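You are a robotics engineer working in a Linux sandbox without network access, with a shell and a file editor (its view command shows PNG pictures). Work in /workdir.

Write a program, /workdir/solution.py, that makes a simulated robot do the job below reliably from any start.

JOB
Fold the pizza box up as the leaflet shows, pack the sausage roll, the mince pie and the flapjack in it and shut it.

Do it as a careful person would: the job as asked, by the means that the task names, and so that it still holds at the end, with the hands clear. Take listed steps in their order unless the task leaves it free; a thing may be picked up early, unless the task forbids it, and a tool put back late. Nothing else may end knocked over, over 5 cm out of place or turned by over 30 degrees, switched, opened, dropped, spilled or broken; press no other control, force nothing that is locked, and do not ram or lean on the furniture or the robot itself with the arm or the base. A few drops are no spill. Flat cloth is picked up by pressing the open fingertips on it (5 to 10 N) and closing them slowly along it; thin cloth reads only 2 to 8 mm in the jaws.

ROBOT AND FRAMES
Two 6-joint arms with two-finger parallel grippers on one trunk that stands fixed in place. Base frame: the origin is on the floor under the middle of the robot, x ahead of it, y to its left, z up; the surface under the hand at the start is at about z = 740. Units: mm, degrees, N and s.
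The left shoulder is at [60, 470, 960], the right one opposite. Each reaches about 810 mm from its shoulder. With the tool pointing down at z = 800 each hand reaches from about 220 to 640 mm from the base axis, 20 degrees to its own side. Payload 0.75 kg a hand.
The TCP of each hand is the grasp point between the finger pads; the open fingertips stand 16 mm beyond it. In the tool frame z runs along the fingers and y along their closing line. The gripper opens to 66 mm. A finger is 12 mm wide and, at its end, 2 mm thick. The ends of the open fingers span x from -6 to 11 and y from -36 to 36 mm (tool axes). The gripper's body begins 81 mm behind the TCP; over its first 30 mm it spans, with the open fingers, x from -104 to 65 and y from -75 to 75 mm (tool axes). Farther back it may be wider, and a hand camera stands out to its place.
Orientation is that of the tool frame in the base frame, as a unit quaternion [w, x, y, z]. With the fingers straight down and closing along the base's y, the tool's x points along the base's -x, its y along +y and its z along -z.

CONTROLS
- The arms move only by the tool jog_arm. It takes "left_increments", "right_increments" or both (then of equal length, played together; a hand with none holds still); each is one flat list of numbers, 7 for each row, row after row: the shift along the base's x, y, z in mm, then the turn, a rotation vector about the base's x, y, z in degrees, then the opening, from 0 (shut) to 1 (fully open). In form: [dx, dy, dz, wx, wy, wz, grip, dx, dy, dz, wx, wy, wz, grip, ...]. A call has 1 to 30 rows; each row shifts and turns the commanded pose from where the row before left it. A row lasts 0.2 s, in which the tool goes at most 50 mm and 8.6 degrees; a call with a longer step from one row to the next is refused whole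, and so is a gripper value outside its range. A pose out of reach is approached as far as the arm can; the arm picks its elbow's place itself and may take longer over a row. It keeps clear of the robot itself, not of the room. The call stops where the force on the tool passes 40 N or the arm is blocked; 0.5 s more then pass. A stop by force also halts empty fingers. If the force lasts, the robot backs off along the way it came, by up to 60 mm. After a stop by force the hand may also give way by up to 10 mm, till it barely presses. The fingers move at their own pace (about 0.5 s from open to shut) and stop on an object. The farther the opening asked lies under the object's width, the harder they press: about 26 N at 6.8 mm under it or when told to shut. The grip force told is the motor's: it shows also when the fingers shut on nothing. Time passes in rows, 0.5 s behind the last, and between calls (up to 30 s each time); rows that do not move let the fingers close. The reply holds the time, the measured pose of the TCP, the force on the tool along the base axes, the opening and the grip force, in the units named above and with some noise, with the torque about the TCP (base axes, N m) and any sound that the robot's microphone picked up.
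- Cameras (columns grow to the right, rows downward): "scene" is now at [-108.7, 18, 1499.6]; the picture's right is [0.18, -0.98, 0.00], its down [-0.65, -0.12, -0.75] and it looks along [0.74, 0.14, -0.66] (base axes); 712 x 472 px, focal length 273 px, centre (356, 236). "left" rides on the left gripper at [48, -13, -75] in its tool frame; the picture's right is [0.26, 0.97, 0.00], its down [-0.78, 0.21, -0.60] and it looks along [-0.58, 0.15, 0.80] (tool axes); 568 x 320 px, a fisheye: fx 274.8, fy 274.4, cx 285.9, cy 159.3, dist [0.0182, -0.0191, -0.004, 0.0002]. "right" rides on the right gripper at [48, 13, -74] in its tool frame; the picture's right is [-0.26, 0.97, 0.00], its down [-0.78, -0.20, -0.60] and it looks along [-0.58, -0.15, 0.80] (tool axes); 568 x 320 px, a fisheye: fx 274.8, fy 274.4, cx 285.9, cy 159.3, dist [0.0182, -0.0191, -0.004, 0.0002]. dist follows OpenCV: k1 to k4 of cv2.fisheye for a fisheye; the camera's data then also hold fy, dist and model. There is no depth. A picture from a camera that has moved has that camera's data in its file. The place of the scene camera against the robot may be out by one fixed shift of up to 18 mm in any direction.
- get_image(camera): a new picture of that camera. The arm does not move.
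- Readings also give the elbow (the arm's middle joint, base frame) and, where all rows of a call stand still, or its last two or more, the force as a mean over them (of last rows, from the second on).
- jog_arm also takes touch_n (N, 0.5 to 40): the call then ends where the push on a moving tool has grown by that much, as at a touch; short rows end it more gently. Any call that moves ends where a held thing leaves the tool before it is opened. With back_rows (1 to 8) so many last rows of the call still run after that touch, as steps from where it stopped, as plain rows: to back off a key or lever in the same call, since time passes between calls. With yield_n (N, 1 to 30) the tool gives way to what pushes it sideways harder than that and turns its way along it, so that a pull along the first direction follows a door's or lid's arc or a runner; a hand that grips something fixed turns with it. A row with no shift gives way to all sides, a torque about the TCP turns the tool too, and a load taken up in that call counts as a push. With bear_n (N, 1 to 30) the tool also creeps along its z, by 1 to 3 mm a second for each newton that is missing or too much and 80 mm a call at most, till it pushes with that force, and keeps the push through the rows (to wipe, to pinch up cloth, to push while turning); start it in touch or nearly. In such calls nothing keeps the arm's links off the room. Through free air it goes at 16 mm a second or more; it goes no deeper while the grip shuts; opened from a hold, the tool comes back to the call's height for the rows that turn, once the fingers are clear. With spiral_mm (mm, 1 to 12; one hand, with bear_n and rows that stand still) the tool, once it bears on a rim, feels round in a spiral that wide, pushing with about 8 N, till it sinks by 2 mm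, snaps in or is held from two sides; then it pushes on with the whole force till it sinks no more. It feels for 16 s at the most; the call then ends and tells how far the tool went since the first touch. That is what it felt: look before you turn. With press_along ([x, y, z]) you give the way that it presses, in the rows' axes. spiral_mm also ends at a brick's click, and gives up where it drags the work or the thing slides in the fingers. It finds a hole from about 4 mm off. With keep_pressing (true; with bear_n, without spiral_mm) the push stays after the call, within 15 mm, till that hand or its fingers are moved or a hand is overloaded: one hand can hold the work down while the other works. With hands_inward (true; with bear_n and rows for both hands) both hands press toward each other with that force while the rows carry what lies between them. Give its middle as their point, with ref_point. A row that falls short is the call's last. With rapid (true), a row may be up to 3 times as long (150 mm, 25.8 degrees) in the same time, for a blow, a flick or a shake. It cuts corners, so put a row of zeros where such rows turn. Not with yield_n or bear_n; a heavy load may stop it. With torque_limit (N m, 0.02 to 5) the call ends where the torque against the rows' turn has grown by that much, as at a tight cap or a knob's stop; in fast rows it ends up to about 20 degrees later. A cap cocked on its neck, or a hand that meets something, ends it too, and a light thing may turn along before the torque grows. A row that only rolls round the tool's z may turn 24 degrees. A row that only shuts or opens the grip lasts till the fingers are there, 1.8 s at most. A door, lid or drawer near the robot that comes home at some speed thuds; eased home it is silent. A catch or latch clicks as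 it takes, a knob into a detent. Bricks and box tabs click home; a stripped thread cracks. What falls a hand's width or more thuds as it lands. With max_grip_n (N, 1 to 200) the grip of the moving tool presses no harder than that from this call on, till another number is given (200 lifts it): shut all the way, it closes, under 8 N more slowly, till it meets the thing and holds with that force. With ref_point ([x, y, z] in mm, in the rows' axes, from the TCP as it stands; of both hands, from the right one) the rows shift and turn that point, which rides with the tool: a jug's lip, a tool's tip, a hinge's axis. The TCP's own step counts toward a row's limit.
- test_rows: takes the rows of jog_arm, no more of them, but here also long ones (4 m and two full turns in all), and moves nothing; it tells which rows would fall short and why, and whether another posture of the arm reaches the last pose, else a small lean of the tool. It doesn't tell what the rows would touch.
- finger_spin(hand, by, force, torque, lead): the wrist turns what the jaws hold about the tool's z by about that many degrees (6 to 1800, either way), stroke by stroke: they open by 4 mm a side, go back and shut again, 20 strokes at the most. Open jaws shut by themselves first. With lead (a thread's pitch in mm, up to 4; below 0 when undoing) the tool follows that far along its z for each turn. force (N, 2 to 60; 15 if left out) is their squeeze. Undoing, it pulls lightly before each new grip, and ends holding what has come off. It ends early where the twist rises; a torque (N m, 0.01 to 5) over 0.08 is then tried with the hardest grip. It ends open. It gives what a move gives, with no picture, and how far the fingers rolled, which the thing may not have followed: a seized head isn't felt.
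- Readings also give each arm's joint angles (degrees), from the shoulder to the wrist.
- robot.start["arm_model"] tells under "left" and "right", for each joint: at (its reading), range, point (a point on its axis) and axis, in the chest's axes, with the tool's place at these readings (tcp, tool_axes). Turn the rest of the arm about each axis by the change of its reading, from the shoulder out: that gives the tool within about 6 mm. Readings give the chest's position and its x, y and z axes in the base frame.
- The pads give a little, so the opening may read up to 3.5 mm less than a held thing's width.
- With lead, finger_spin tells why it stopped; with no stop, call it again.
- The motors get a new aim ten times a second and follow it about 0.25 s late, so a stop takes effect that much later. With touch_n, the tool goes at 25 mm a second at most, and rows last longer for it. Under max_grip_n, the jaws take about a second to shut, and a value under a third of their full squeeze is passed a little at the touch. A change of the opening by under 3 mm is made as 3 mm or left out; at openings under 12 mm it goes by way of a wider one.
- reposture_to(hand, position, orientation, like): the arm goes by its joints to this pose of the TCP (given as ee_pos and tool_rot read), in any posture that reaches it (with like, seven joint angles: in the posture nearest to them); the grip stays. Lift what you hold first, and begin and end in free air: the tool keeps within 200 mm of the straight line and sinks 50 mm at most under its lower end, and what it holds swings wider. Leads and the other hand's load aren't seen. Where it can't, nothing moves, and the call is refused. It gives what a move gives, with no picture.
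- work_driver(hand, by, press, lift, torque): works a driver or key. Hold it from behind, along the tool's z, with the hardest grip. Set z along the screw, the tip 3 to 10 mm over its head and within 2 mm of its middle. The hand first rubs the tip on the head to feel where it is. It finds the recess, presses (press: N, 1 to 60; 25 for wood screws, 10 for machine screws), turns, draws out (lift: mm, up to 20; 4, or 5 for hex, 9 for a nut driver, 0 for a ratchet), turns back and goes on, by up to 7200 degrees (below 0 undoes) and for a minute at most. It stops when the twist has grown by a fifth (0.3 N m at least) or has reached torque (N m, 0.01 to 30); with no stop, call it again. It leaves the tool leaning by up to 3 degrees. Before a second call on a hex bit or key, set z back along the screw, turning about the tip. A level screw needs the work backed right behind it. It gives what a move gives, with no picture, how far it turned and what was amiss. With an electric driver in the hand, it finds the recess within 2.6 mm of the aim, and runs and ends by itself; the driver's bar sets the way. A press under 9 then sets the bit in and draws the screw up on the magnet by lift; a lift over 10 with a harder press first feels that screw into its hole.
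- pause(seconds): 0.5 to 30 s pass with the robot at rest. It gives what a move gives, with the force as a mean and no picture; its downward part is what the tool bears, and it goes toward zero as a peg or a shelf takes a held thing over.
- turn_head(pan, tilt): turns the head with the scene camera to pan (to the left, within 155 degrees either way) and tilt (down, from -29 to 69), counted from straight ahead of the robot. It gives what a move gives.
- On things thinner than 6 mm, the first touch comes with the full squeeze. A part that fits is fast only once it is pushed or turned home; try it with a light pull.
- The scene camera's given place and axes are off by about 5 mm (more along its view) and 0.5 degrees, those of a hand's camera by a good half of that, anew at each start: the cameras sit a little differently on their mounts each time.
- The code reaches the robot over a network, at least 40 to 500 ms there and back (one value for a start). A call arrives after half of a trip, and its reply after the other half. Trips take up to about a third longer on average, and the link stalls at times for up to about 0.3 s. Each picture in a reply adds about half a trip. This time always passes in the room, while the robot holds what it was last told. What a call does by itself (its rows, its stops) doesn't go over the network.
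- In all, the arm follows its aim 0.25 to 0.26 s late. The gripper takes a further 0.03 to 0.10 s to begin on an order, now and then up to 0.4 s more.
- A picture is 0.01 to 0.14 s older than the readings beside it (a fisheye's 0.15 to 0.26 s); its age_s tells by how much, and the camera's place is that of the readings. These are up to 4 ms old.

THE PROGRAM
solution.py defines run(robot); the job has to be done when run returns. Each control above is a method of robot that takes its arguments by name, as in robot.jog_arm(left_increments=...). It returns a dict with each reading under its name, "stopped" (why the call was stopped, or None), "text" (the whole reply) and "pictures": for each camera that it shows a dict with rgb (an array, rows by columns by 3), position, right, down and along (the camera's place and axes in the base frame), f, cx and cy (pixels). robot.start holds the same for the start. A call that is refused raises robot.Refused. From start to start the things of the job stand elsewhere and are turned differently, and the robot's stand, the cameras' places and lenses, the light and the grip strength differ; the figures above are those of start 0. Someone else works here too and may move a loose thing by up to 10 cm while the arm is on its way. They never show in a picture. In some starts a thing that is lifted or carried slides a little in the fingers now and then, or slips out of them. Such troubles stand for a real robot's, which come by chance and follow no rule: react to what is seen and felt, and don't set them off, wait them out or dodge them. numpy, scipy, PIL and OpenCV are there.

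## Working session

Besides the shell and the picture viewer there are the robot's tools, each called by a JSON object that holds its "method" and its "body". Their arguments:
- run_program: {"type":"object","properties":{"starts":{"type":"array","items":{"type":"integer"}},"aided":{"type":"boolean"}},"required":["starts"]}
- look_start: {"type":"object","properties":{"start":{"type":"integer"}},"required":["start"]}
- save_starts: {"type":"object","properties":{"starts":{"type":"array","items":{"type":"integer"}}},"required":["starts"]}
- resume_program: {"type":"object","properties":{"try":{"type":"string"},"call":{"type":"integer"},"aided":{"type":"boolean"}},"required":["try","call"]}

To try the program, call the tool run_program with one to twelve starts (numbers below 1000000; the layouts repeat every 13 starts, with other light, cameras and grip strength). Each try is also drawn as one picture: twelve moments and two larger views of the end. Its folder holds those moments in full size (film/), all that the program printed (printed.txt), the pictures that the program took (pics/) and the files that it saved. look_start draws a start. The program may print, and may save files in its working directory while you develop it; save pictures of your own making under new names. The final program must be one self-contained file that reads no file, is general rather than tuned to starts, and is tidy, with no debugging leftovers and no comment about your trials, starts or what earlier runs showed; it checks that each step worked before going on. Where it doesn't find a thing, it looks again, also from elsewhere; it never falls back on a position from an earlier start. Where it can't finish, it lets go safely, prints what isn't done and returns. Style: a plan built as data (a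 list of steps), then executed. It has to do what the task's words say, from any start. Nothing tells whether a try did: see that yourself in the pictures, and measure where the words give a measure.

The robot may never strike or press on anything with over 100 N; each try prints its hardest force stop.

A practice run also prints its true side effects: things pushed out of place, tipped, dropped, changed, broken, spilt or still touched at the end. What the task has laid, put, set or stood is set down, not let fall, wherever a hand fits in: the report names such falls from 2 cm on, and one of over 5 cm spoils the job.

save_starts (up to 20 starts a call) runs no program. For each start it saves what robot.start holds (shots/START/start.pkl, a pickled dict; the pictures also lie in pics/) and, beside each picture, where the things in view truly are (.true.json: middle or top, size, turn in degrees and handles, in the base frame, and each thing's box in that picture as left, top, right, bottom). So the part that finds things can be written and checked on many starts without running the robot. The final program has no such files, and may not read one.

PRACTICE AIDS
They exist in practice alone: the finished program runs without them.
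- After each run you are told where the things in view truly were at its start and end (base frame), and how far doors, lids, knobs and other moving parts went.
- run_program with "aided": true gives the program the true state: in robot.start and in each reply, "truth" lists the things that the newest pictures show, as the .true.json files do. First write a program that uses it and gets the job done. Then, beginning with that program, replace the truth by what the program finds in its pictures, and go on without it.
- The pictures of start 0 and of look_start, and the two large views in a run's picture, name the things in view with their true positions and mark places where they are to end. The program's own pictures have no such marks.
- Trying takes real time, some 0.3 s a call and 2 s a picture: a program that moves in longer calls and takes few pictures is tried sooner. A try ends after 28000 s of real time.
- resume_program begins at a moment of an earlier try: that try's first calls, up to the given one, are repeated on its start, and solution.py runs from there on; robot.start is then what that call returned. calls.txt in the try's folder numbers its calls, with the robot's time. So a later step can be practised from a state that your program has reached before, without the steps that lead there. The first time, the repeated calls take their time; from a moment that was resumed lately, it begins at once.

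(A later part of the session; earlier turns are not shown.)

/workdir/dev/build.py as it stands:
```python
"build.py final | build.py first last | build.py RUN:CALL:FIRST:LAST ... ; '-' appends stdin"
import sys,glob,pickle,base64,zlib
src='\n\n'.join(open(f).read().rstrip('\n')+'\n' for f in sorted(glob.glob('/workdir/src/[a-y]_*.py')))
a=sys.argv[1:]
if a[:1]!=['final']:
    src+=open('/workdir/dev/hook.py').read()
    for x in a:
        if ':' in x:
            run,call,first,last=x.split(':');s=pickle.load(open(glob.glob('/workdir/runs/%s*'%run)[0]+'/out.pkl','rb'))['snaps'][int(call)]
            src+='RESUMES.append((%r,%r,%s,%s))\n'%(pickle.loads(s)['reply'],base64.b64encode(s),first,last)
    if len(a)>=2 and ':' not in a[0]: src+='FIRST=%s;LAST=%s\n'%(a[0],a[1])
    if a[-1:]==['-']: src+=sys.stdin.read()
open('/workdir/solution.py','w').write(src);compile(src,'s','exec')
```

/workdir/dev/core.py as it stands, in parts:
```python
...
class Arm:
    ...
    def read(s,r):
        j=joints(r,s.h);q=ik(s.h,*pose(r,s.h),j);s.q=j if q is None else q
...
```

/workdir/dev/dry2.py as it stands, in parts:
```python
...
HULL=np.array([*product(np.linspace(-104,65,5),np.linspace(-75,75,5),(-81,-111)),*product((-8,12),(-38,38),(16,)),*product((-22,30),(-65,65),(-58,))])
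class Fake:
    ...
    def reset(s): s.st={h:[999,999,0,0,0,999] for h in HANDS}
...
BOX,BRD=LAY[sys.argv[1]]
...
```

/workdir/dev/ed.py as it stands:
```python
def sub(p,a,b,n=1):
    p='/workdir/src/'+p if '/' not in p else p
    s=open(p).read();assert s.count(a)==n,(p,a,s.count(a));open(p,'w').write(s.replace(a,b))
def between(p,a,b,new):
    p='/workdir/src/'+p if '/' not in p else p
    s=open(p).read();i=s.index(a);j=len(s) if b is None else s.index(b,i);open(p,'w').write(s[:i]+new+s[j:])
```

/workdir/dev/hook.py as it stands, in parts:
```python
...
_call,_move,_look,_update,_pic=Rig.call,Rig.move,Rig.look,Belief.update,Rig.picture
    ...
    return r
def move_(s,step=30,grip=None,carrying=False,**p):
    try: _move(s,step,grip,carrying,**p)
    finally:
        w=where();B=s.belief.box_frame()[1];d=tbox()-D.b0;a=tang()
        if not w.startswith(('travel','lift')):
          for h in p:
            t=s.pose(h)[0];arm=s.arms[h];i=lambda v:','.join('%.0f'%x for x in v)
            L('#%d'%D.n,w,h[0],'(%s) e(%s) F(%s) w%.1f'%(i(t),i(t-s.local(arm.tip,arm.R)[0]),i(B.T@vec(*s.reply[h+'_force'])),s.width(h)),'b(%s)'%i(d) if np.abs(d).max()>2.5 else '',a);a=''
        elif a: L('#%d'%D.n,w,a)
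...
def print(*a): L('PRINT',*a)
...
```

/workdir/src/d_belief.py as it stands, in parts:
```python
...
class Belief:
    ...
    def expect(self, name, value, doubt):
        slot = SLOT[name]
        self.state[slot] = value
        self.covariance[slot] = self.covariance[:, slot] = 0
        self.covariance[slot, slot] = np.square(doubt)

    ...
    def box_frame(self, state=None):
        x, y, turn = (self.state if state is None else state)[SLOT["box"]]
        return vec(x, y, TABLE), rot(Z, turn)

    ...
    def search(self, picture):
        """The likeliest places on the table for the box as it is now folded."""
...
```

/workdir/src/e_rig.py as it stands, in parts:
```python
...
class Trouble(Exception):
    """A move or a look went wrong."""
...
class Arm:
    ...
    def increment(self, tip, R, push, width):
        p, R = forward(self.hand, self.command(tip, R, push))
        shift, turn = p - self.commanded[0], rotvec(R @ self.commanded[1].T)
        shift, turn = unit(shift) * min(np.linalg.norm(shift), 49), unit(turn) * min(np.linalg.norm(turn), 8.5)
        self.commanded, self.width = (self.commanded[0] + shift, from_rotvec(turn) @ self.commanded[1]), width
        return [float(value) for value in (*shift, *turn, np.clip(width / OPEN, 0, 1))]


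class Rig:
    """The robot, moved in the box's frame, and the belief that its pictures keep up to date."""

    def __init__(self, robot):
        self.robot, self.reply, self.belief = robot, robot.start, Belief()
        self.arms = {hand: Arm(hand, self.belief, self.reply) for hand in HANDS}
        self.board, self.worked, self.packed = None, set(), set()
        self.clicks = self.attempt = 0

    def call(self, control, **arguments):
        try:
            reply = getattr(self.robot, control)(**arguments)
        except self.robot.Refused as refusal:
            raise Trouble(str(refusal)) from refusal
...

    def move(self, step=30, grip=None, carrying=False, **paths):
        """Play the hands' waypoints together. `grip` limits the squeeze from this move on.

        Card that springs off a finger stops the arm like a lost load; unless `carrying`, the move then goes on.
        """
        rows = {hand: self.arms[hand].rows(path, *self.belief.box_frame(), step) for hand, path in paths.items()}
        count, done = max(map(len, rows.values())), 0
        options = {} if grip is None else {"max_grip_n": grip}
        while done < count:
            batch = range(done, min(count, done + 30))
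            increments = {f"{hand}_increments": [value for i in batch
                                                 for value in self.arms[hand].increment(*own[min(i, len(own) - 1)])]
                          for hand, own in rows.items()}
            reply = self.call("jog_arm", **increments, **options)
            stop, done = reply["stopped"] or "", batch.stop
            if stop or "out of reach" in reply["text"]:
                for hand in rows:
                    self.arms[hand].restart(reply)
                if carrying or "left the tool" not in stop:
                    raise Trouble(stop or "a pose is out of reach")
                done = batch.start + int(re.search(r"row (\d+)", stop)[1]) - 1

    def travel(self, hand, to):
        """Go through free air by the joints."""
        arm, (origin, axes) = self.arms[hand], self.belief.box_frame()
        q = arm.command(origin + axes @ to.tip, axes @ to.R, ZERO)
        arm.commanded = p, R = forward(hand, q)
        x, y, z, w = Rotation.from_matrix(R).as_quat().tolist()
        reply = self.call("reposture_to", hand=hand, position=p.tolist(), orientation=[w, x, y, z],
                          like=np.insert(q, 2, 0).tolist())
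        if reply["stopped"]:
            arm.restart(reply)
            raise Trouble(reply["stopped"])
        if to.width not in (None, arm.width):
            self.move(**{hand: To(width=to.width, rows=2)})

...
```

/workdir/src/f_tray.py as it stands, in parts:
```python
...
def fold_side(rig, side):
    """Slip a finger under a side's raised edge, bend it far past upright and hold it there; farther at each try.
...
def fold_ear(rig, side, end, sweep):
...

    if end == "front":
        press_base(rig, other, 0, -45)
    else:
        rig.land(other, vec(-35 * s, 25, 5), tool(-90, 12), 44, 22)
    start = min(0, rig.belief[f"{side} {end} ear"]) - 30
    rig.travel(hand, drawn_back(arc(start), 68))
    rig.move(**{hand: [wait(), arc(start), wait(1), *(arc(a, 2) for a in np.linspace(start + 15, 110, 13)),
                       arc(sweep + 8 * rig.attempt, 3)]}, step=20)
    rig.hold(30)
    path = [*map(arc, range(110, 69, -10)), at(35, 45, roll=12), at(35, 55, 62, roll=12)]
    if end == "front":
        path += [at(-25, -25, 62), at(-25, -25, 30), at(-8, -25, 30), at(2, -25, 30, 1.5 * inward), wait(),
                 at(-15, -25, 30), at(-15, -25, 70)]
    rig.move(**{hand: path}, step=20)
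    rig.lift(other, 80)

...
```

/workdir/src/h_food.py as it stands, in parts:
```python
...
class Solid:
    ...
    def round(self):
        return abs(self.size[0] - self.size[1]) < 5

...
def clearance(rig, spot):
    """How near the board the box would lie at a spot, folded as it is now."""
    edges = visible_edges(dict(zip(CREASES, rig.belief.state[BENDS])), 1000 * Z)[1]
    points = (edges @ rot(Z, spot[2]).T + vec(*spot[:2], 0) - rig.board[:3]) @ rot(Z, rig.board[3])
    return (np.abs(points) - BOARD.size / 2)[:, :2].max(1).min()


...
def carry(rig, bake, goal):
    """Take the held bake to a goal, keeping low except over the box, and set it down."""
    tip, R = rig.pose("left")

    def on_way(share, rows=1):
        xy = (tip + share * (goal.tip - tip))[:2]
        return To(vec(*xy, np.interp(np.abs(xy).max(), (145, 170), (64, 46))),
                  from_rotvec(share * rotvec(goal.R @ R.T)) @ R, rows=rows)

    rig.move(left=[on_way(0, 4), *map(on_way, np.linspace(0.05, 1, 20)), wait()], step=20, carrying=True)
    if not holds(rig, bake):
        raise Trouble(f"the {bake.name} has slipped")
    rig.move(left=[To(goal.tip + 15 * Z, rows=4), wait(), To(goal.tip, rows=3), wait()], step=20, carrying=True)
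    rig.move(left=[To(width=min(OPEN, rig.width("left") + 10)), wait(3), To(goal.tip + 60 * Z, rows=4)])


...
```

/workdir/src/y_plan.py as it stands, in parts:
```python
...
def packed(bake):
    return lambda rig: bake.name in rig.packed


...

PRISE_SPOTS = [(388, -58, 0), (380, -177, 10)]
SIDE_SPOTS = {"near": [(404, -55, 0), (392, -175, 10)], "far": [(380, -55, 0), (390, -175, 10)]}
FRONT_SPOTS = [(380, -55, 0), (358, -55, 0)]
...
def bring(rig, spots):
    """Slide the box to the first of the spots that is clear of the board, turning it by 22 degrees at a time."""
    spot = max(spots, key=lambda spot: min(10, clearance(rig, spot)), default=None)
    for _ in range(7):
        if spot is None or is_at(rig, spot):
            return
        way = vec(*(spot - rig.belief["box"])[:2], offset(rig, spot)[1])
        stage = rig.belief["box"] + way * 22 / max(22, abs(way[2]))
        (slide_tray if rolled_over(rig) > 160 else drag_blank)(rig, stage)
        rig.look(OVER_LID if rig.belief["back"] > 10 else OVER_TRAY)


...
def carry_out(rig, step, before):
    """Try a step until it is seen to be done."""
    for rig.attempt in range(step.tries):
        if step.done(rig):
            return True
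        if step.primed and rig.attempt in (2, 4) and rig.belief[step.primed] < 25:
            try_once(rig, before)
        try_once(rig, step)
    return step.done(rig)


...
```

{"method": "resume_program", "body": {"try": "070_start33", "call": 116, "aided": true}}

```text
start 33: the program ran to its end; ended at 143 s after 0 calls; force stops 0; side effects: none; picture: runs/072_start33/film.png
truly, at the start (base frame, mm): pizza box middle [468.0, -74.0, 742.0], turned -173.0 degrees; sausage roll middle [401.0, 244.0, 759.0], turned -16.0 degrees; pizza box inside top [468.0, -76.0, 743.0], turned -173.0 degrees; mince pie middle [431.0, 324.0, 759.0], turned -20.0 degrees; flapjack middle [460.0, 404.0, 757.0], turned -25.0 degrees; slate board middle [431.0, 324.0, 744.0], turned -20.0 degrees; pizza box right front ear middle [351.0, 24.0, 742.0], turned to -0.0 degrees (shut 90.0, open 0.0); pizza box right side middle [365.0, -87.0, 742.0], turned to -0.0 degrees (shut 90.0, open 0.0); pizza box front wall middle [454.0, 35.0, 742.0], turned to -0.0 degrees (shut 90.0, open 0.0); pizza box wall top middle [451.0, 60.0, 742.0], turned to 0.0 degrees (shut 90.0, open 0.0); pizza box inner wall middle [448.0, 86.0, 742.0], turned to 0.0 degrees (shut 90.0, open 0.0); pizza box right back ear middle [378.0, -195.0, 742.0], turned to -0.0 degrees (shut 90.0, open 0.0); pizza box back wall middle [482.0, -182.0, 742.0], turned to -0.0 degrees (shut 90.0, open 0.0); pizza box left front ear middle [557.0, 50.0, 742.0], turned to -0.0 degrees (shut 90.0, open 0.0); pizza box left side middle [571.0, -61.0, 742.0], turned to -0.0 degrees (shut 90.0, open 0.0); pizza box right lid wing middle [401.0, -300.0, 741.0], turned to 0.0 degrees (shut 90.0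, open 0.0)
truly, at the end (base frame, mm): pizza box middle [396.0, -52.0, 742.0], turned -179.0 degrees; sausage roll middle [401.0, 244.0, 759.0], turned -16.0 degrees; pizza box inside top [396.0, -54.0, 743.0], turned -179.0 degrees; mince pie middle [431.0, 324.0, 759.0], turned -20.0 degrees; flapjack middle [460.0, 404.0, 757.0], turned -25.0 degrees; pizza box right side middle [294.0, -54.0, 749.0], turned to 20.1 degrees (shut 90.0, open 0.0); pizza box right back ear middle [295.0, -162.0, 749.0], turned to 0.0 degrees (shut 90.0, open 0.0); pizza box back wall middle [398.0, -162.0, 742.0], turned to -0.0 degrees (shut 90.0, open 0.0); pizza box front wall middle [395.0, 57.0, 742.0], turned to 0.1 degrees (shut 90.0, open 0.0); pizza box wall top middle [395.0, 83.0, 742.0], turned to -0.0 degrees (shut 90.0, open 0.0); pizza box right front ear middle [292.0, 58.0, 749.0], turned to 0.0 degrees (shut 90.0, open 0.0); pizza box left front ear middle [499.0, 61.0, 742.0], turned to 0.0 degrees (shut 90.0, open 0.0); pizza box right lid wing middle [304.0, -270.0, 742.0], turned to 0.0 degrees (shut 90.0, open 0.0); pizza box inner wall middle [394.0, 108.0, 742.0], turned to -0.0 degrees (shut 90.0, open 0.0); pizza box left side middle [500.0, -51.0, 742.0], turned to 0.0 degrees (shut 90.0, open 0.0); pizza box lid middle [399.0, -266.0, 741.0], turned to 0.0 degrees (shut 90.0, open 0.0)
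truly, parts that move: pizza box right front ear turns from 90 (shut) to 0 (open) degrees: -0 at the start, -0 to -0 on the way, 0 at the end; pizza box right side turns from 90 (shut) to 0 (open) degrees: -0 at the start, -0 to 47.8 on the way, 20.1 at the end; pizza box front wall turns from 90 (shut) to 0 (open) degrees: -0 at the start, -0 to 0.1 on the way, 0.1 at the end; pizza box wall top turns from 90 (shut) to 0 (open) degrees: 0 at the start, 0 to 0 on the way, -0 at the end; pizza box inner wall turns from 90 (shut) to 0 (open) degrees: 0 at the start, 0 to 0 on the way, -0 at the end; pizza box right back ear turns from 90 (shut) to 0 (open) degrees: -0 at the start, -0 to -0 on the way, 0 at the end; pizza box back wall turns from 90 (shut) to 0 (open) degrees: -0 at the start, -0 to -0 on the way, -0 at the end; pizza box left front ear turns from 90 (shut) to 0 (open) degrees: -0 at the start, -0 to -0 on the way, 0 at the end
t: 142.5
left_ee_pos: [412.5, 15.1, 879.5]
left_tool_rot: [0.258, 0.648, 0.689, -0.197]
left_force: [0.6, -0.1, -4.8]
left_ft_torque: [-0.11, -0.09, 0.17]
left_width: 40.3
left_grasp_force: 0.0
left_joint angles: [45.1, 31.9, 0.0, 87.2, 38.6, 34.8, -68.5]
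left_elbow: [207.8, 321.9, 1183.0]
right_ee_pos: [273.3, -91.1, 784.2]
right_tool_rot: [-0.219, 0.727, -0.65, 0.007]
right_force: [-0.6, -0.1, 2.0]
right_ft_torque: [-0.19, -0.06, -0.04]
right_width: 65.7
right_grasp_force: 0.2
right_joint angles: [64.0, 24.3, 0.0, 120.1, -33.4, 13.5, -1.4]
right_elbow: [138.0, -310.1, 1209.1]
left joints allow a turn about the tool's z of: [100.0, -240.0]
chest position: [-0.0, -0.1, 960.1]
chest axes: [[1.0, 0.0, 0.0], [0.0, 1.0, 0.0], [0.0, 0.0, 1.0]]
head pan, tilt: [0.0, 54.1]
[('pizza box', [396.0, -52.0, 742.0], -179.0, None), ('pizza box right side', [294.0, -54.0, 749.0], None, 20.1)]
```

```bash
cd /workdir; cat > solution.py <<'E'
def run(robot):
    print(robot.start["text"])
    print(robot.start.get("stopped"))
E
```

```text
(no output)
```

{"method": "resume_program", "body": {"try": "070_start33", "call": 115}}

```text
start 33: the program ran to its end; ended at 139 s after 0 calls; force stops 0; side effects: bake box is still touched; picture: runs/073_start33/film.png
truly, at the start (base frame, mm): pizza box middle [468.0, -74.0, 742.0], turned -173.0 degrees; sausage roll middle [401.0, 244.0, 759.0], turned -16.0 degrees; pizza box inside top [468.0, -76.0, 743.0], turned -173.0 degrees; mince pie middle [431.0, 324.0, 759.0], turned -20.0 degrees; flapjack middle [460.0, 404.0, 757.0], turned -25.0 degrees; slate board middle [431.0, 324.0, 744.0], turned -20.0 degrees; pizza box right front ear middle [351.0, 24.0, 742.0], turned to -0.0 degrees (shut 90.0, open 0.0); pizza box right side middle [365.0, -87.0, 742.0], turned to -0.0 degrees (shut 90.0, open 0.0); pizza box front wall middle [454.0, 35.0, 742.0], turned to -0.0 degrees (shut 90.0, open 0.0); pizza box wall top middle [451.0, 60.0, 742.0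], turned to 0.0 degrees (shut 90.0, open 0.0); pizza box inner wall middle [448.0, 86.0, 742.0], turned to 0.0 degrees (shut 90.0, open 0.0); pizza box right back ear middle [378.0, -195.0, 742.0], turned to -0.0 degrees (shut 90.0, open 0.0); pizza box back wall middle [482.0, -182.0, 742.0], turned to -0.0 degrees (shut 90.0, open 0.0); pizza box left front ear middle [557.0, 50.0, 742.0], turned to -0.0 degrees (shut 90.0, open 0.0); pizza box left side middle [571.0, -61.0, 742.0], turned to -0.0 degrees (shut 90.0, open 0.0); pizza box right lid wing middle [401.0, -300.0, 741.0], turned to 0.0 degrees (shut 90.0, open 0.0)
truly, at the end (base frame, mm): pizza box middle [396.0, -52.0, 741.0], turned -179.0 degrees; sausage roll middle [401.0, 244.0, 759.0], turned -16.0 degrees; pizza box inside top [396.0, -54.0, 743.0], turned -179.0 degrees; mince pie middle [431.0, 324.0, 759.0], turned -20.0 degrees; flapjack middle [460.0, 404.0, 757.0], turned -25.0 degrees; pizza box front wall middle [394.0, 57.0, 742.0], turned to 0.1 degrees (shut 90.0, open 0.0); pizza box right side middle [293.0, -54.0, 749.0], turned to 20.1 degrees (shut 90.0, open 0.0); pizza box right back ear middle [295.0, -162.0, 749.0], turned to 0.0 degrees (shut 90.0, open 0.0); pizza box wall top middle [394.0, 83.0, 742.0], turned to -0.0 degrees (shut 90.0, open 0.0); pizza box left front ear middle [498.0, 61.0, 742.0], turned to 0.0 degrees (shut 90.0, open 0.0); pizza box inner wall middle [393.0, 108.0, 742.0], turned to -0.0 degrees (shut 90.0, open 0.0); pizza box left side middle [500.0, -51.0, 742.0], turned to 0.0 degrees (shut 90.0, open 0.0); pizza box right front ear middle [291.0, 58.0, 749.0], turned to 0.0 degrees (shut 90.0, open 0.0); pizza box back wall middle [397.0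, -162.0, 741.0], turned to 0.0 degrees (shut 90.0, open 0.0); pizza box right lid wing middle [304.0, -270.0, 742.0], turned to 0.0 degrees (shut 90.0, open 0.0); pizza box left back ear middle [501.0, -159.0, 742.0], turned to 0.0 degrees (shut 90.0, open 0.0)
truly, parts that move: pizza box right front ear turns from 90 (shut) to 0 (open) degrees: -0 at the start, -0 to -0 on the way, 0 at the end; pizza box right side turns from 90 (shut) to 0 (open) degrees: -0 at the start, -0 to 47.8 on the way, 20.1 at the end; pizza box front wall turns from 90 (shut) to 0 (open) degrees: -0 at the start, -0 to 0.1 on the way, 0.1 at the end; pizza box wall top turns from 90 (shut) to 0 (open) degrees: 0 at the start, 0 to 0 on the way, -0 at the end; pizza box inner wall turns from 90 (shut) to 0 (open) degrees: 0 at the start, 0 to 0 on the way, -0 at the end; pizza box right back ear turns from 90 (shut) to 0 (open) degrees: -0 at the start, -0 to -0 on the way, 0 at the end; pizza box back wall turns from 90 (shut) to 0 (open) degrees: -0 at the start, -0 to -0 on the way, 0 at the end; pizza box left front ear turns from 90 (shut) to 0 (open) degrees: -0 at the start, -0 to -0 on the way, 0 at the end
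t: 139.3
left_ee_pos: [409.3, 12.3, 755.0]
left_tool_rot: [0.259, 0.649, 0.685, -0.205]
left_force: [-3.4, 5.0, 23.5]
left_ft_torque: [-0.01, 0.0, 0.07]
left_width: 20.1
left_grasp_force: 0.3
left_joint angles: [45.3, 46.5, 0.0, 88.5, 61.8, 24.8, -94.6]
left_elbow: [241.8, 285.9, 1123.0]
right_ee_pos: [273.8, -90.6, 785.1]
right_tool_rot: [-0.22, 0.727, -0.65, 0.006]
right_force: [-0.1, 1.1, 1.9]
right_ft_torque: [-0.22, -0.06, -0.05]
right_width: 65.7
right_grasp_force: 0.2
right_joint angles: [64.0, 24.2, 0.0, 120.0, -33.6, 13.5, -1.3]
right_elbow: [138.0, -311.1, 1209.1]
right hand out of reach, approached as far as the arm can: row 4 (row 4: the arm would meet the robot's body; short by 7.0 mm and 0.0 degrees)
right joints allow a turn about the tool's z of: [160.0, 0.0]
chest position: [-0.3, 0.0, 960.1]
chest axes: [[1.0, 0.0, 0.0004], [0.0, 1.0, -0.0001], [-0.0004, 0.0001, 1.0]]
head pan, tilt: [0.0, 54.1]
None
```

```bash
cd /workdir; python dev/build.py final; python - <<'E'
import sys;sys.argv=['x','0'];__name__='m'
exec(open('dev/dry2.py').read())
p=vec(273.8,-90.6,785.1);R=Rotation.from_quat([0.727,-0.65,0.006,-0.22]).as_matrix()
P=p+HULL@R.T;m=np.maximum(P[:,0]-188,P[:,2]-833);print('margin at stop',m.min(),P[m.argmin()],HULL[m.argmin()]);print(R)
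for x in (386,395,404,413,422):
  for turn in (-3,0,3):
    f=Fake();rig=Rig(f);rig.belief.expect('box',(x,-55,turn),1);rig.belief.expect('near side',14,1);f.reset()
    try: fold_side(rig,'near')
    except Trouble as e: print(e)
    print(x,turn,*['%s: lim %.0f(j%d) q5 %.0f st %.0f r %.0f dk %.0f'%(h[0],v[0],v[4],*v[1:4],v[5]) for h,v in f.st.items() if v[0]<999])
E
python dev/dry2.py 0 | cut -c1-170; grep -h -o "out of reach.*" runs/06*/log.txt runs/07*/log.txt | cut -c1-160 | sort | uniq -c | sort -rn | head
```

```text
margin at stop -5.293438239458112 [ 182.71 -141.79  827.35] [ 22.75  75.   -81.  ]
[[ 0.15 -0.94  0.29]
 [-0.95 -0.06  0.31]
 [-0.28 -0.33 -0.9 ]]
386 -3 l: lim 18(j2) q5 25 st 5 r 476 dk 110 r: lim 37(j2) q5 16 st 6 r 396 dk -9
386 0 l: lim 18(j2) q5 23 st 6 r 469 dk 100 r: lim 37(j2) q5 14 st 6 r 395 dk -5
386 3 l: lim 19(j2) q5 20 st 7 r 462 dk 90 r: lim 37(j2) q5 13 st 6 r 395 dk -5
395 -3 l: lim 17(j2) q5 26 st 5 r 482 dk 118 r: lim 37(j2) q5 16 st 6 r 401 dk -2
395 0 l: lim 18(j2) q5 23 st 6 r 475 dk 109 r: lim 37(j2) q5 14 st 6 r 401 dk 1
395 3 l: lim 19(j2) q5 21 st 7 r 468 dk 99 r: lim 37(j2) q5 13 st 6 r 400 dk 4
404 -3 l: lim 16(j2) q5 28 st 5 r 488 dk 127 r: lim 36(j2) q5 16 st 5 r 407 dk 1
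404 0 l: lim 17(j2) q5 24 st 5 r 481 dk 117 r: lim 36(j2) q5 14 st 5 r 406 dk 6
404 3 l: lim 18(j2) q5 21 st 6 r 475 dk 108 r: lim 36(j2) q5 13 st 5 r 406 dk 7
413 -3 l: lim 15(j2) q5 29 st 5 r 495 dk 137 r: lim 35(j2) q5 16 st 5 r 412 dk 10
413 0 l: lim 16(j2) q5 25 st 5 r 488 dk 126 r: lim 35(j2) q5 15 st 5 r 412 dk 13
413 3 l: lim 17(j2) q5 22 st 6 r 481 dk 117 r: lim 35(j2) q5 13 st 4 r 412 dk 16
422 -3 l: lim 14(j2) q5 30 st 5 r 501 dk 147 r: lim 34(j2) q5 17 st 5 r 418 dk 17
422 0 l: lim 15(j2) q5 27 st 5 r 494 dk 136 r: lim 34(j2) q5 15 st 4 r 418 dk 21
422 3 l: lim 16(j2) q5 23 st 6 r 487 dk 125 r: lim 34(j2) q5 13 st 4 r 418 dk 19
0 find the blank         [434. -53. -12.] c37 l: lim 42(j3) q5 73 st 0 r 282 dk 119 r: lim 42(j3) q5 73 st 0 r 282 dk 119
1 calibrate the arms on  [434. -53. -12.] c37 l: lim 25(j2) q5 33 st 0 r 542 dk 96 r: lim 34(j2) q5 34 st 0 r 484 dk 95
3 prise the near side up [388. -58.   0.] c44 l: lim 4(j2) q5 44 st 3 r 578 dk 63 r: lim 16(j2) q5 22 st 6 r 499 dk 11
4 fold the near side     [404. -55.   0.] c37 l: lim 9(j2) q5 24 st 5 r 559 dk 99 r: lim 36(j2) q5 14 st 6 r 438 dk 6
5 start the far side's c [380. -55.   0.] c42 l: lim 9(j2) q5 30 st 5 r 559 dk 72 r: lim 13(j2) q5 22 st 10 r 570 dk 35
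6 fold the far side      [380. -55.   0.] c42 l: lim 23(j2) q5 17 st 9 r 466 dk 70 r: lim 8(j2) q5 59 st 4 r 563 dk 144
7 fold the near front ea [380. -55.   0.] c42 l: lim 26(j2) q5 20 st 6 r 480 dk 29 r: lim 30(j2) q5 22 st 8 r 419 dk 92
8 fold the far front ear [380. -55.   0.] c42 l: lim 14(j2) q5 27 st 5 r 542 dk 148 r: lim 30(j2) q5 22 st 8 r 419 dk 92
9 start the front wall's [380. -55.   0.] c44 l: lim 24(j2) q5 17 st 5 r 466 dk 73 r: lim 29(j2) q5 22 st 24 r 521 dk 35
10 fold the front wall up [380. -55.   0.] c69 l: lim 30(j2) q5 22 st 7 r 506 dk 103 r: lim 28(j2) q5 21 st 8 r 419 dk 92
11 crease the wall top    [380. -55.   0.] c101 l: lim 30(j2) q5 17 st 9 r 466 dk 98 r: lim 28(j2) q5 21 st 8 r 419 dk 92
12 roll the inner wall ov [380. -55.   0.] c132 l: lim 15(j2) q5 22 st 10 r 535 dk 98 r: lim 28(j2) q5 21 st 8 r 419 dk 92
13 click its tabs home    [380. -55.   0.] c132 l: lim 15(j2) q5 54 st 5 r 535 dk 99 r: lim 28(j2) q5 21 st 8 r 419 dk 92
14 fold the near back ear [385.  27.   0.] c51 l: lim 16(j2) q5 44 st 5 r 532 dk 103 r: lim 30(j2) q5 18 st 6 r 471 dk 47
15 fold the far back ear  [385.  27.   0.] c51 l: lim 23(j2) q5 41 st 5 r 482 dk 79 r: lim 18(j2) q5 26 st 4 r 509 dk 151
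16 fold the back wall up  [385.  27.   0.] c51 l: lim 27(j2) q5 28 st 6 r 472 dk 107 r: lim 34(j2) q5 22 st 9 r 549 dk 111
17 fold the far wing in   [385.  27.   0.] c51 l: lim 28(j2) q5 44 st 5 r 472 dk 107 r: lim 18(j6) q5 50 st 5 r 544 dk 138
18 fold the near wing in  [385.  27.   0.] c51 l: lim 28(j2) q5 44 st 5 r 472 dk 107 r: lim 35(j6) q5 28 st 6 r 394 dk 67
19 fold the flap in       [385.  27.   0.] c51 l: lim 28(j2) q5 44 st 5 r 472 dk 107 r: lim 13(j5) q5 45 st 7 r 565 dk 122
20 crease the flap past s [385.  27.   0.] c51 l: lim 28(j2) q5 44 st 5 r 472 dk 107 r: lim 40(j2) q5 35 st 10 r 509 dk 120
21 pack the sausage roll  [385.  27.   0.] c51 l: lim 14(j2) q5 25 st 5 r 540 dk 114 r: lim 51(j3) q5 53 st 0 r 322 dk 137
22 pack the mince pie     [385.  27.   0.] c51 l: lim 23(j2) q5 35 st 4 r 496 dk 121 r: lim 51(j3) q5 53 st 0 r 322 dk 137
23 pack the flapjack      [385.  27.   0.] c51 l: lim 21(j2) q5 17 st 6 r 501 dk 89 r: lim 51(j3) q5 53 st 0 r 322 dk 137
24 lower the lid with its [360. -25. -10.] c118 l: lim 8(j6) q5 26 st 12 r 522 dk 44 r: lim 18(j2) q5 58 st 7 r 541 dk 122
25 press the lid shut     [360. -25. -10.] c118 l: lim 25(j2) q5 47 st 5 r 537 dk 95 r: lim 57(j3) q5 51 st 0 r 347 dk 100
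      8 out of reach
      2 out of reach, approached as far as the arm can: row 6 (row 6: the arm would meet the robot's body; short by 15.0 mm and 0.0 degrees)
      2 out of reach, approached as far as the arm can: row 6 (row 6: the arm would meet the robot's body; short by 14.0 mm and 0.0 degrees)
      1 out of reach, approached as far as the arm can: row 6 (row 6: the arm would meet the robot's body; short by 18.0 mm and 0.0 degrees)
      1 out of reach, approached as far as the arm can: row 6 (row 6: the arm would meet the robot's body; short by 17.0 mm and 0.0 degrees)
      1 out of reach, approached as far as the arm can: row 6 (row 6: the arm would meet the robot's body; short by 16.0 mm and 0.0 degrees)
      1 out of reach, approached as far as the arm can: row 5 (row 5: the arm would meet the robot's body; short by 3.0 mm and 0.0 degrees)
```

```bash
cd /workdir; python - <<'E'
exec(open('dev/ed.py').read())
between('e_rig.py','    def move(self, step=30','    def travel(self','''    def move(self, step=30, grip=None, **paths):
        """Play the hands' waypoints together. `grip` limits the squeeze from this move on.

        Card that springs off an open finger stops the arms like a lost load; only then does the move go on.
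        """
        rows = {hand: self.arms[hand].rows(path, *self.belief.box_frame(), step) for hand, path in paths.items()}
        count, done = max(map(len, rows.values())), 0
        rows = {hand: own + own[-1:] * (count - len(own)) for hand, own in rows.items()}
        options = {} if grip is None else {"max_grip_n": grip}
        while done < count:
            increments = {f"{hand}_increments": [value for row in own[done:done + 30]
                                                 for value in self.arms[hand].increment(*row)]
                          for hand, own in rows.items()}
            reply = self.call("jog_arm", **increments, **options)
            stop = reply["stopped"]
            if stop:
                row = re.search(r"row (\\d+)", stop)
                done += max(1, int(row[1]) - 1 if row else 0)
                for hand, own in rows.items():
                    self.arms[hand].width = own[done - 1][3]
                self.restart(HANDS)
                if not any(f"({hand} hand): the held thing left" in stop and self.arms[hand].width for hand in HANDS):
                    raise Trouble(stop)
            elif "out of reach" in reply["text"]:
                self.restart(rows)
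                self.berth += 12 * ("robot's body" in reply["text"])
                raise Trouble("a pose is out of reach")
            else:
                done += 30

    def restart(self, hands):
        for hand in hands:
            self.arms[hand].restart(self.reply)

''')
sub('e_rig.py','''            arm.restart(reply)
            raise Trouble(reply["stopped"])''','''            self.restart(HANDS)
            raise Trouble(reply["stopped"])''')
sub('e_rig.py','''    """The robot, moved in the box's frame, and the belief that its pictures keep up to date."""
''','''    """The robot, moved in the box's frame, and the belief that its pictures keep up to date.

    `berth` is how much farther from the robot the box has to lie for the hands to get at it in the present step.
    """
''')
sub('e_rig.py','self.clicks = self.attempt = 0','self.clicks = self.attempt = self.berth = 0')
sub('h_food.py',', step=20, carrying=True)',', step=20)',2)
sub('y_plan.py','''    spot = max(spots, key=lambda spot: min(10, clearance(rig, spot)), default=None)
''','''    spot = max((spot + rig.berth * X for spot in spots), key=lambda spot: min(10, clearance(rig, spot)), default=None)
''')
sub('y_plan.py','''    """Try a step until it is seen to be done."""
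''','''    """Try a step until it is seen to be done."""
    rig.berth = 0
''')
sub('y_plan.py','PRISE_SPOTS = [(388, -58, 0)','PRISE_SPOTS = [(396, -58, 0)')
sub('y_plan.py','"near": [(404, -55, 0)','"near": [(414, -55, 0)')
sub('dev/hook.py','''def move_(s,step=30,grip=None,carrying=False,**p):
    try: _move(s,step,grip,carrying,**p)''','''def move_(s,step=30,grip=None,**p):
    try: _move(s,step,grip,**p)''')
E
grep -n "carrying" src/*.py; awk 'length>120{print FILENAME":"FNR": "length}' src/*.py; python dev/build.py final; for l in 0 12 2; do python dev/dry2.py $l | sed -n '3,7p' | cut -c1-170; done;  python dev/dry2.py 12 | cut -c1-170 | tail -19
```

```text
3 prise the near side up [396. -58.   0.] c42 l: lim 4(j2) q5 45 st 3 r 578 dk 71 r: lim 15(j2) q5 22 st 6 r 505 dk 19
4 fold the near side     [414. -55.   0.] c35 l: lim 8(j2) q5 26 st 5 r 565 dk 107 r: lim 35(j2) q5 15 st 6 r 446 dk 14
5 start the far side's c [380. -55.   0.] c42 l: lim 8(j2) q5 30 st 5 r 565 dk 72 r: lim 13(j2) q5 22 st 10 r 570 dk 35
6 fold the far side      [380. -55.   0.] c42 l: lim 23(j2) q5 17 st 9 r 466 dk 70 r: lim 8(j2) q5 59 st 4 r 563 dk 144
7 fold the near front ea [380. -55.   0.] c42 l: lim 26(j2) q5 20 st 6 r 480 dk 29 r: lim 30(j2) q5 22 st 8 r 419 dk 92
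3 prise the near side up [ 380. -177.   10.] c11 l: lim 1(j2) q5 16 st 10 r 593 dk -6 r: lim 25(j2) q5 13 st 8 r 439 dk 7
4 fold the near side     [ 392. -175.   10.] c5 l: lim 5(j2) q5 21 st 6 r 548 dk 65 r: lim 38(j3) q5 13 st 10 r 413 dk -5
5 start the far side's c [ 392. -175.   10.] c5 l: lim 0(j2) q5 32 st 11 r 599 dk 131 r: lim 10(j5) q5 30 st 10 r 549 dk 49
6 fold the far side      [ 392. -175.   10.] c12 l: lim 8(j2) q5 17 st 6 r 537 dk 52 r: lim 10(j2) q5 63 st 4 r 555 dk 167
7 fold the near front ea [358. -55.   0.] c9 l: lim 8(j2) q5 18 st 6 r 541 dk 12 r: lim 31(j2) q5 17 st 9 r 403 dk 48
3 prise the near side up [396. -58.   0.] c56 l: lim 4(j2) q5 36 st 4 r 567 dk 101 r: lim 15(j2) q5 20 st 6 r 505 dk 19
4 fold the near side     [414. -55.   0.] c49 l: lim 8(j2) q5 26 st 5 r 565 dk 107 r: lim 35(j2) q5 15 st 6 r 446 dk 14
5 start the far side's c [380. -55.   0.] c57 l: lim 8(j2) q5 30 st 5 r 565 dk 72 r: lim 13(j2) q5 22 st 10 r 570 dk 35
6 fold the far side      [380. -55.   0.] c57 l: lim 23(j2) q5 17 st 9 r 466 dk 70 r: lim 8(j2) q5 59 st 4 r 563 dk 144
7 fold the near front ea [380. -55.   0.] c57 l: lim 26(j2) q5 20 st 6 r 480 dk 29 r: lim 30(j2) q5 22 st 8 r 419 dk 92
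7 fold the near front ea [358. -55.   0.] c9 l: lim 8(j2) q5 18 st 6 r 541 dk 12 r: lim 31(j2) q5 17 st 9 r 403 dk 48
8 fold the far front ear [358. -55.   0.] c7 l: lim 17(j2) q5 24 st 5 r 525 dk 129 r: lim 31(j2) q5 20 st 9 r 403 dk 70
9 start the front wall's [358. -55.   0.] c7 l: lim 26(j2) q5 15 st 6 r 451 dk 52 r: lim 31(j2) q5 20 st 27 r 511 dk 13
10 fold the front wall up [358. -55.   0.] c7 l: lim 32(j2) q5 20 st 6 r 494 dk 83 r: lim 30(j2) q5 19 st 9 r 403 dk 70
11 crease the wall top    [358. -55.   0.] c7 l: lim 32(j2) q5 15 st 11 r 451 dk 78 r: lim 30(j2) q5 19 st 9 r 403 dk 70
12 roll the inner wall ov [358. -55.   0.] c11 l: lim 17(j2) q5 19 st 10 r 524 dk 78 r: lim 30(j2) q5 19 st 9 r 403 dk 70
13 click its tabs home    [358. -55.   0.] c11 l: lim 17(j2) q5 52 st 5 r 524 dk 77 r: lim 30(j2) q5 19 st 9 r 403 dk 70
14 fold the near back ear [358.  27.   0.] c11 l: lim 19(j2) q5 42 st 5 r 521 dk 81 r: lim 32(j2) q5 16 st 7 r 452 dk 20
15 fold the far back ear  [358.  27.   0.] c11 l: lim 26(j2) q5 38 st 5 r 467 dk 53 r: lim 21(j2) q5 23 st 4 r 488 dk 133
16 fold the back wall up  [358.  27.   0.] c11 l: lim 30(j2) q5 26 st 6 r 456 dk 81 r: lim 37(j2) q5 19 st 11 r 535 dk 84
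17 fold the far wing in   [358.  27.   0.] c11 l: lim 30(j2) q5 42 st 5 r 456 dk 81 r: lim 19(j6) q5 47 st 5 r 523 dk 137
18 fold the near wing in  [358.  27.   0.] c11 l: lim 30(j2) q5 42 st 5 r 456 dk 81 r: lim 33(j6) q5 26 st 5 r 376 dk 47
19 fold the flap in       [358.  27.   0.] c11 l: lim 30(j2) q5 42 st 5 r 456 dk 81 r: lim 14(j5) q5 42 st 7 r 551 dk 95
20 crease the flap past s [358.  27.   0.] c11 l: lim 30(j2) q5 42 st 5 r 456 dk 81 r: lim 44(j2) q5 32 st 11 r 493 dk 95
21 pack the sausage roll  [358.  27.   0.] c11 l: lim 1(j2) q5 43 st 8 r 598 dk 126 r: lim 48(j3) q5 54 st 0 r 307 dk 137
22 pack the mince pie     [358.  27.   0.] c11 l: lim 1(j2) q5 43 st 10 r 599 dk 94 r: lim 48(j3) q5 54 st 0 r 307 dk 137
23 pack the flapjack      [358.  27.   0.] c11 l: lim 9(j2) q5 35 st 5 r 565 dk 62 r: lim 48(j3) q5 54 st 0 r 307 dk 137
24 lower the lid with its [360. -25. -10.] c6 l: lim 8(j6) q5 26 st 12 r 522 dk 44 r: lim 18(j2) q5 58 st 7 r 541 dk 122
25 press the lid shut     [360. -25. -10.] c6 l: lim 25(j2) q5 47 st 5 r 537 dk 95 r: lim 57(j3) q5 51 st 0 r 347 dk 100
```

```bash
cd /workdir; python - <<'E'
import sys;sys.argv=['x','12'];__name__='m'
exec(open('dev/dry2.py').read())
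_go=Fake.go
def go(s,h,p,R,jump=False,like=None):
    _go(s,h,p,R,jump,like);P=p+HULL@R.T;m=np.maximum(P[:,0]-188,P[:,2]-833)
    if m.min()<6: s.low.append((h,round(m.min()),p.round(),P[m.argmin()].round(),HULL[m.argmin()].round()))
Fake.go=go
f=Fake();f.low=[];rig=Rig(f);rig.belief.expect('box',BOX,1);rig.board=vec(*BRD[:2],740,BRD[2])
_land=Rig.land
def land(s,hand,tip,R,w,fo): print('land',hand,tip,s.belief['box'].round(),(s.belief.box_frame()[1]@R)[:,2]);_land(s,hand,tip,R,w,fo)
Rig.land=land
for st in PLAN[3:5]:
    bring(rig,st.spots)
    for l in f.low[::2]: print('  ',l)
    f.low=[]
    st.act(rig,*st.args);print(st.name)
    for l in f.low: print('  ',l)
    f.low=[]
E
for r in 067_start12 067_start25; do grep -E "drag_blan|reach" runs/$r/log.txt | head -14 | cut -c1-140; done
```

```text
land left [-50.  70.   5.] [ 407. -197.  -52.] [ 0.15 -0.6  -0.79]
land right [  45. -160.    5.] [ 407. -197.  -52.] [ 0.1   0.18 -0.98]
land left [-50.  70.   5.] [ 397. -190.  -30.] [ 0.15 -0.6  -0.79]
land right [  45. -160.    5.] [ 397. -190.  -30.] [ 0.1   0.18 -0.98]
land left [ 0. 65.  5.] [ 388. -183.   -8.] [ 0.15 -0.6  -0.79]
land right [   0. -255.    5.] [ 388. -183.   -8.] [ 0.1   0.18 -0.98]
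   ('left', 1, array([ 315., -107.,  759.]), array([189., -44., 808.]), array([  65.,  -75., -111.]))
   ('left', -6, array([ 311., -108.,  759.]), array([182., -50., 809.]), array([  65.,  -75., -111.]))
land right [-98.4  -45.     3.54] [ 380. -177.   10.] [ 0.05  0.18 -0.98]
prise the near side up
land left [ 0. 65.  5.] [ 380. -177.   10.] [ 0.15 -0.6  -0.79]
land right [   0. -255.    5.] [ 380. -177.   10.] [ 0.1   0.18 -0.98]
land left [20. 55.  6.] [ 392. -175.   10.] [ 0.22 -0.6  -0.77]
fold the near side
   ('right', 2, array([ 297., -259.,  779.]), array([ 183., -176.,  835.]), array([-104.,   75.,  -81.]))
   ('right', -5, array([ 297., -259.,  771.]), array([ 183., -176.,  827.]), array([-104.,   75.,  -81.]))
   ('right', -5, array([ 297., -259.,  770.]), array([ 183., -176.,  826.]), array([-104.,   75.,  -81.]))
   ('right', -5, array([ 297., -259.,  770.]), array([ 183., -176.,  826.]), array([-104.,   75.,  -81.]))
   ('right', 3, array([ 304., -259.,  771.]), array([ 191., -174.,  826.]), array([-104.,   75.,  -81.]))
#48 land<drag_blan l (-49,68,6) e(1,-2,1) F(-9,1,16) w19.8  
#51 land<drag_blan r (45,-160,5) e(0,0,-0) F(2,2,8) w20.0  
#52 drag_blan<bring l (-87,39,7) e(-4,-8,2) F(11,1,5) w20.2 b(-2,6,15,0) 
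#52 drag_blan<bring r (93,-131,5) e(1,-1,-0) F(-7,-9,13) w20.0 b(-2,6,15,0) 
#65 land<drag_blan l (-50,68,6) e(0,-2,1) F(-11,5,16) w20.0  
#68 land<drag_blan r (47,-160,4) e(2,0,-1) F(2,0,12) w19.8  
#69 drag_blan<bring l (-89,43,6) e(-5,-6,1) F(9,-1,3) w20.2 b(-7,6,18,0) 
#69 drag_blan<bring r (95,-130,5) e(4,-1,-0) F(-8,-7,12) w20.2 b(-7,6,18,0) 
#82 land<drag_blan l (-0,65,6) e(-0,-0,1) F(-8,7,17) w20.0  
#85 land<drag_blan r (1,-255,5) e(1,0,-0) F(-0,1,9) w19.8  
#86 drag_blan<bring l (-39,64,6) e(-6,-3,1) F(12,-8,5) w19.8 b(1,2,12,0) 
#86 drag_blan<bring r (88,-236,5) e(2,-6,-0) F(-12,-7,17) w19.2 b(1,2,12,0) 
#99 land<drag_blan l (-0,65,6) e(-0,-0,1) F(-8,10,17) w20.0  
#102 land<drag_blan r (0,-257,4) e(0,-2,-1) F(0,-2,12) w19.8  
#50 land<drag_blan l (-49,68,8) e(1,-2,3) F(-9,1,18) w20.2  
#53 land<drag_blan r (45,-159,5) e(0,1,0) F(2,1,11) w20.2  
#54 drag_blan<bring l (-85,41,8) e(-3,-5,3) F(13,1,5) w20.4 b(-6,5,18,0) 
#54 drag_blan<bring r (94,-132,5) e(2,-0,0) F(-6,-9,14) w19.5 b(-6,5,18,0) 
#67 land<drag_blan l (-49,69,7) e(1,-1,2) F(-4,3,17) w19.9  
#70 land<drag_blan r (45,-160,5) e(0,0,0) F(1,1,16) w19.7  
#71 drag_blan<bring l (-90,43,7) e(-7,-7,2) F(4,2,5) w20.2 b(-7,7,19,0) 
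#71 drag_blan<bring r (95,-128,5) e(3,-0,0) F(-8,-6,12) w20.4 b(-7,7,19,0) 
#84 land<drag_blan l (1,63,7) e(1,-2,2) F(-9,9,18) w19.9  
#87 land<drag_blan r (2,-255,5) e(2,-0,-0) F(-2,1,10) w19.9  
#88 drag_blan<bring l (-41,62,7) e(-10,-6,2) F(11,-9,4) w20.2 b(-3,3,16,0) 
#88 drag_blan<bring r (91,-234,5) e(2,-5,0) F(-11,-6,14) w19.5 b(-3,3,16,0) 
#101 land<drag_blan l (-0,64,7) e(-0,-1,2) F(-1,5,17) w19.9  
#104 land<drag_blan r (1,-255,4) e(1,-0,-1) F(0,1,15) w19.9  
```

```bash
cd /workdir; python dev/build.py 0 None - <<'E'

_note=note_if_packed;SKIP=[0]
def note_if_packed(rig,bake,place):
    if SKIP[0]: SKIP[0]=0;return False
    return _note(rig,bake,place)
def exp(rig):
    for i in range(3): carry_out(rig,PLAN[i],PLAN[0])
    bring(rig,FRONT_SPOTS)
    for rnd in range(2):
        rig.packed.clear()
        for st in PLAN[21:24]:
            SKIP[0]=rnd
            st=copy.copy(st);st.spots=();st.views=OVER_TRAY
            carry_out(rig,st,st)
E
```

```text
(no output)
```

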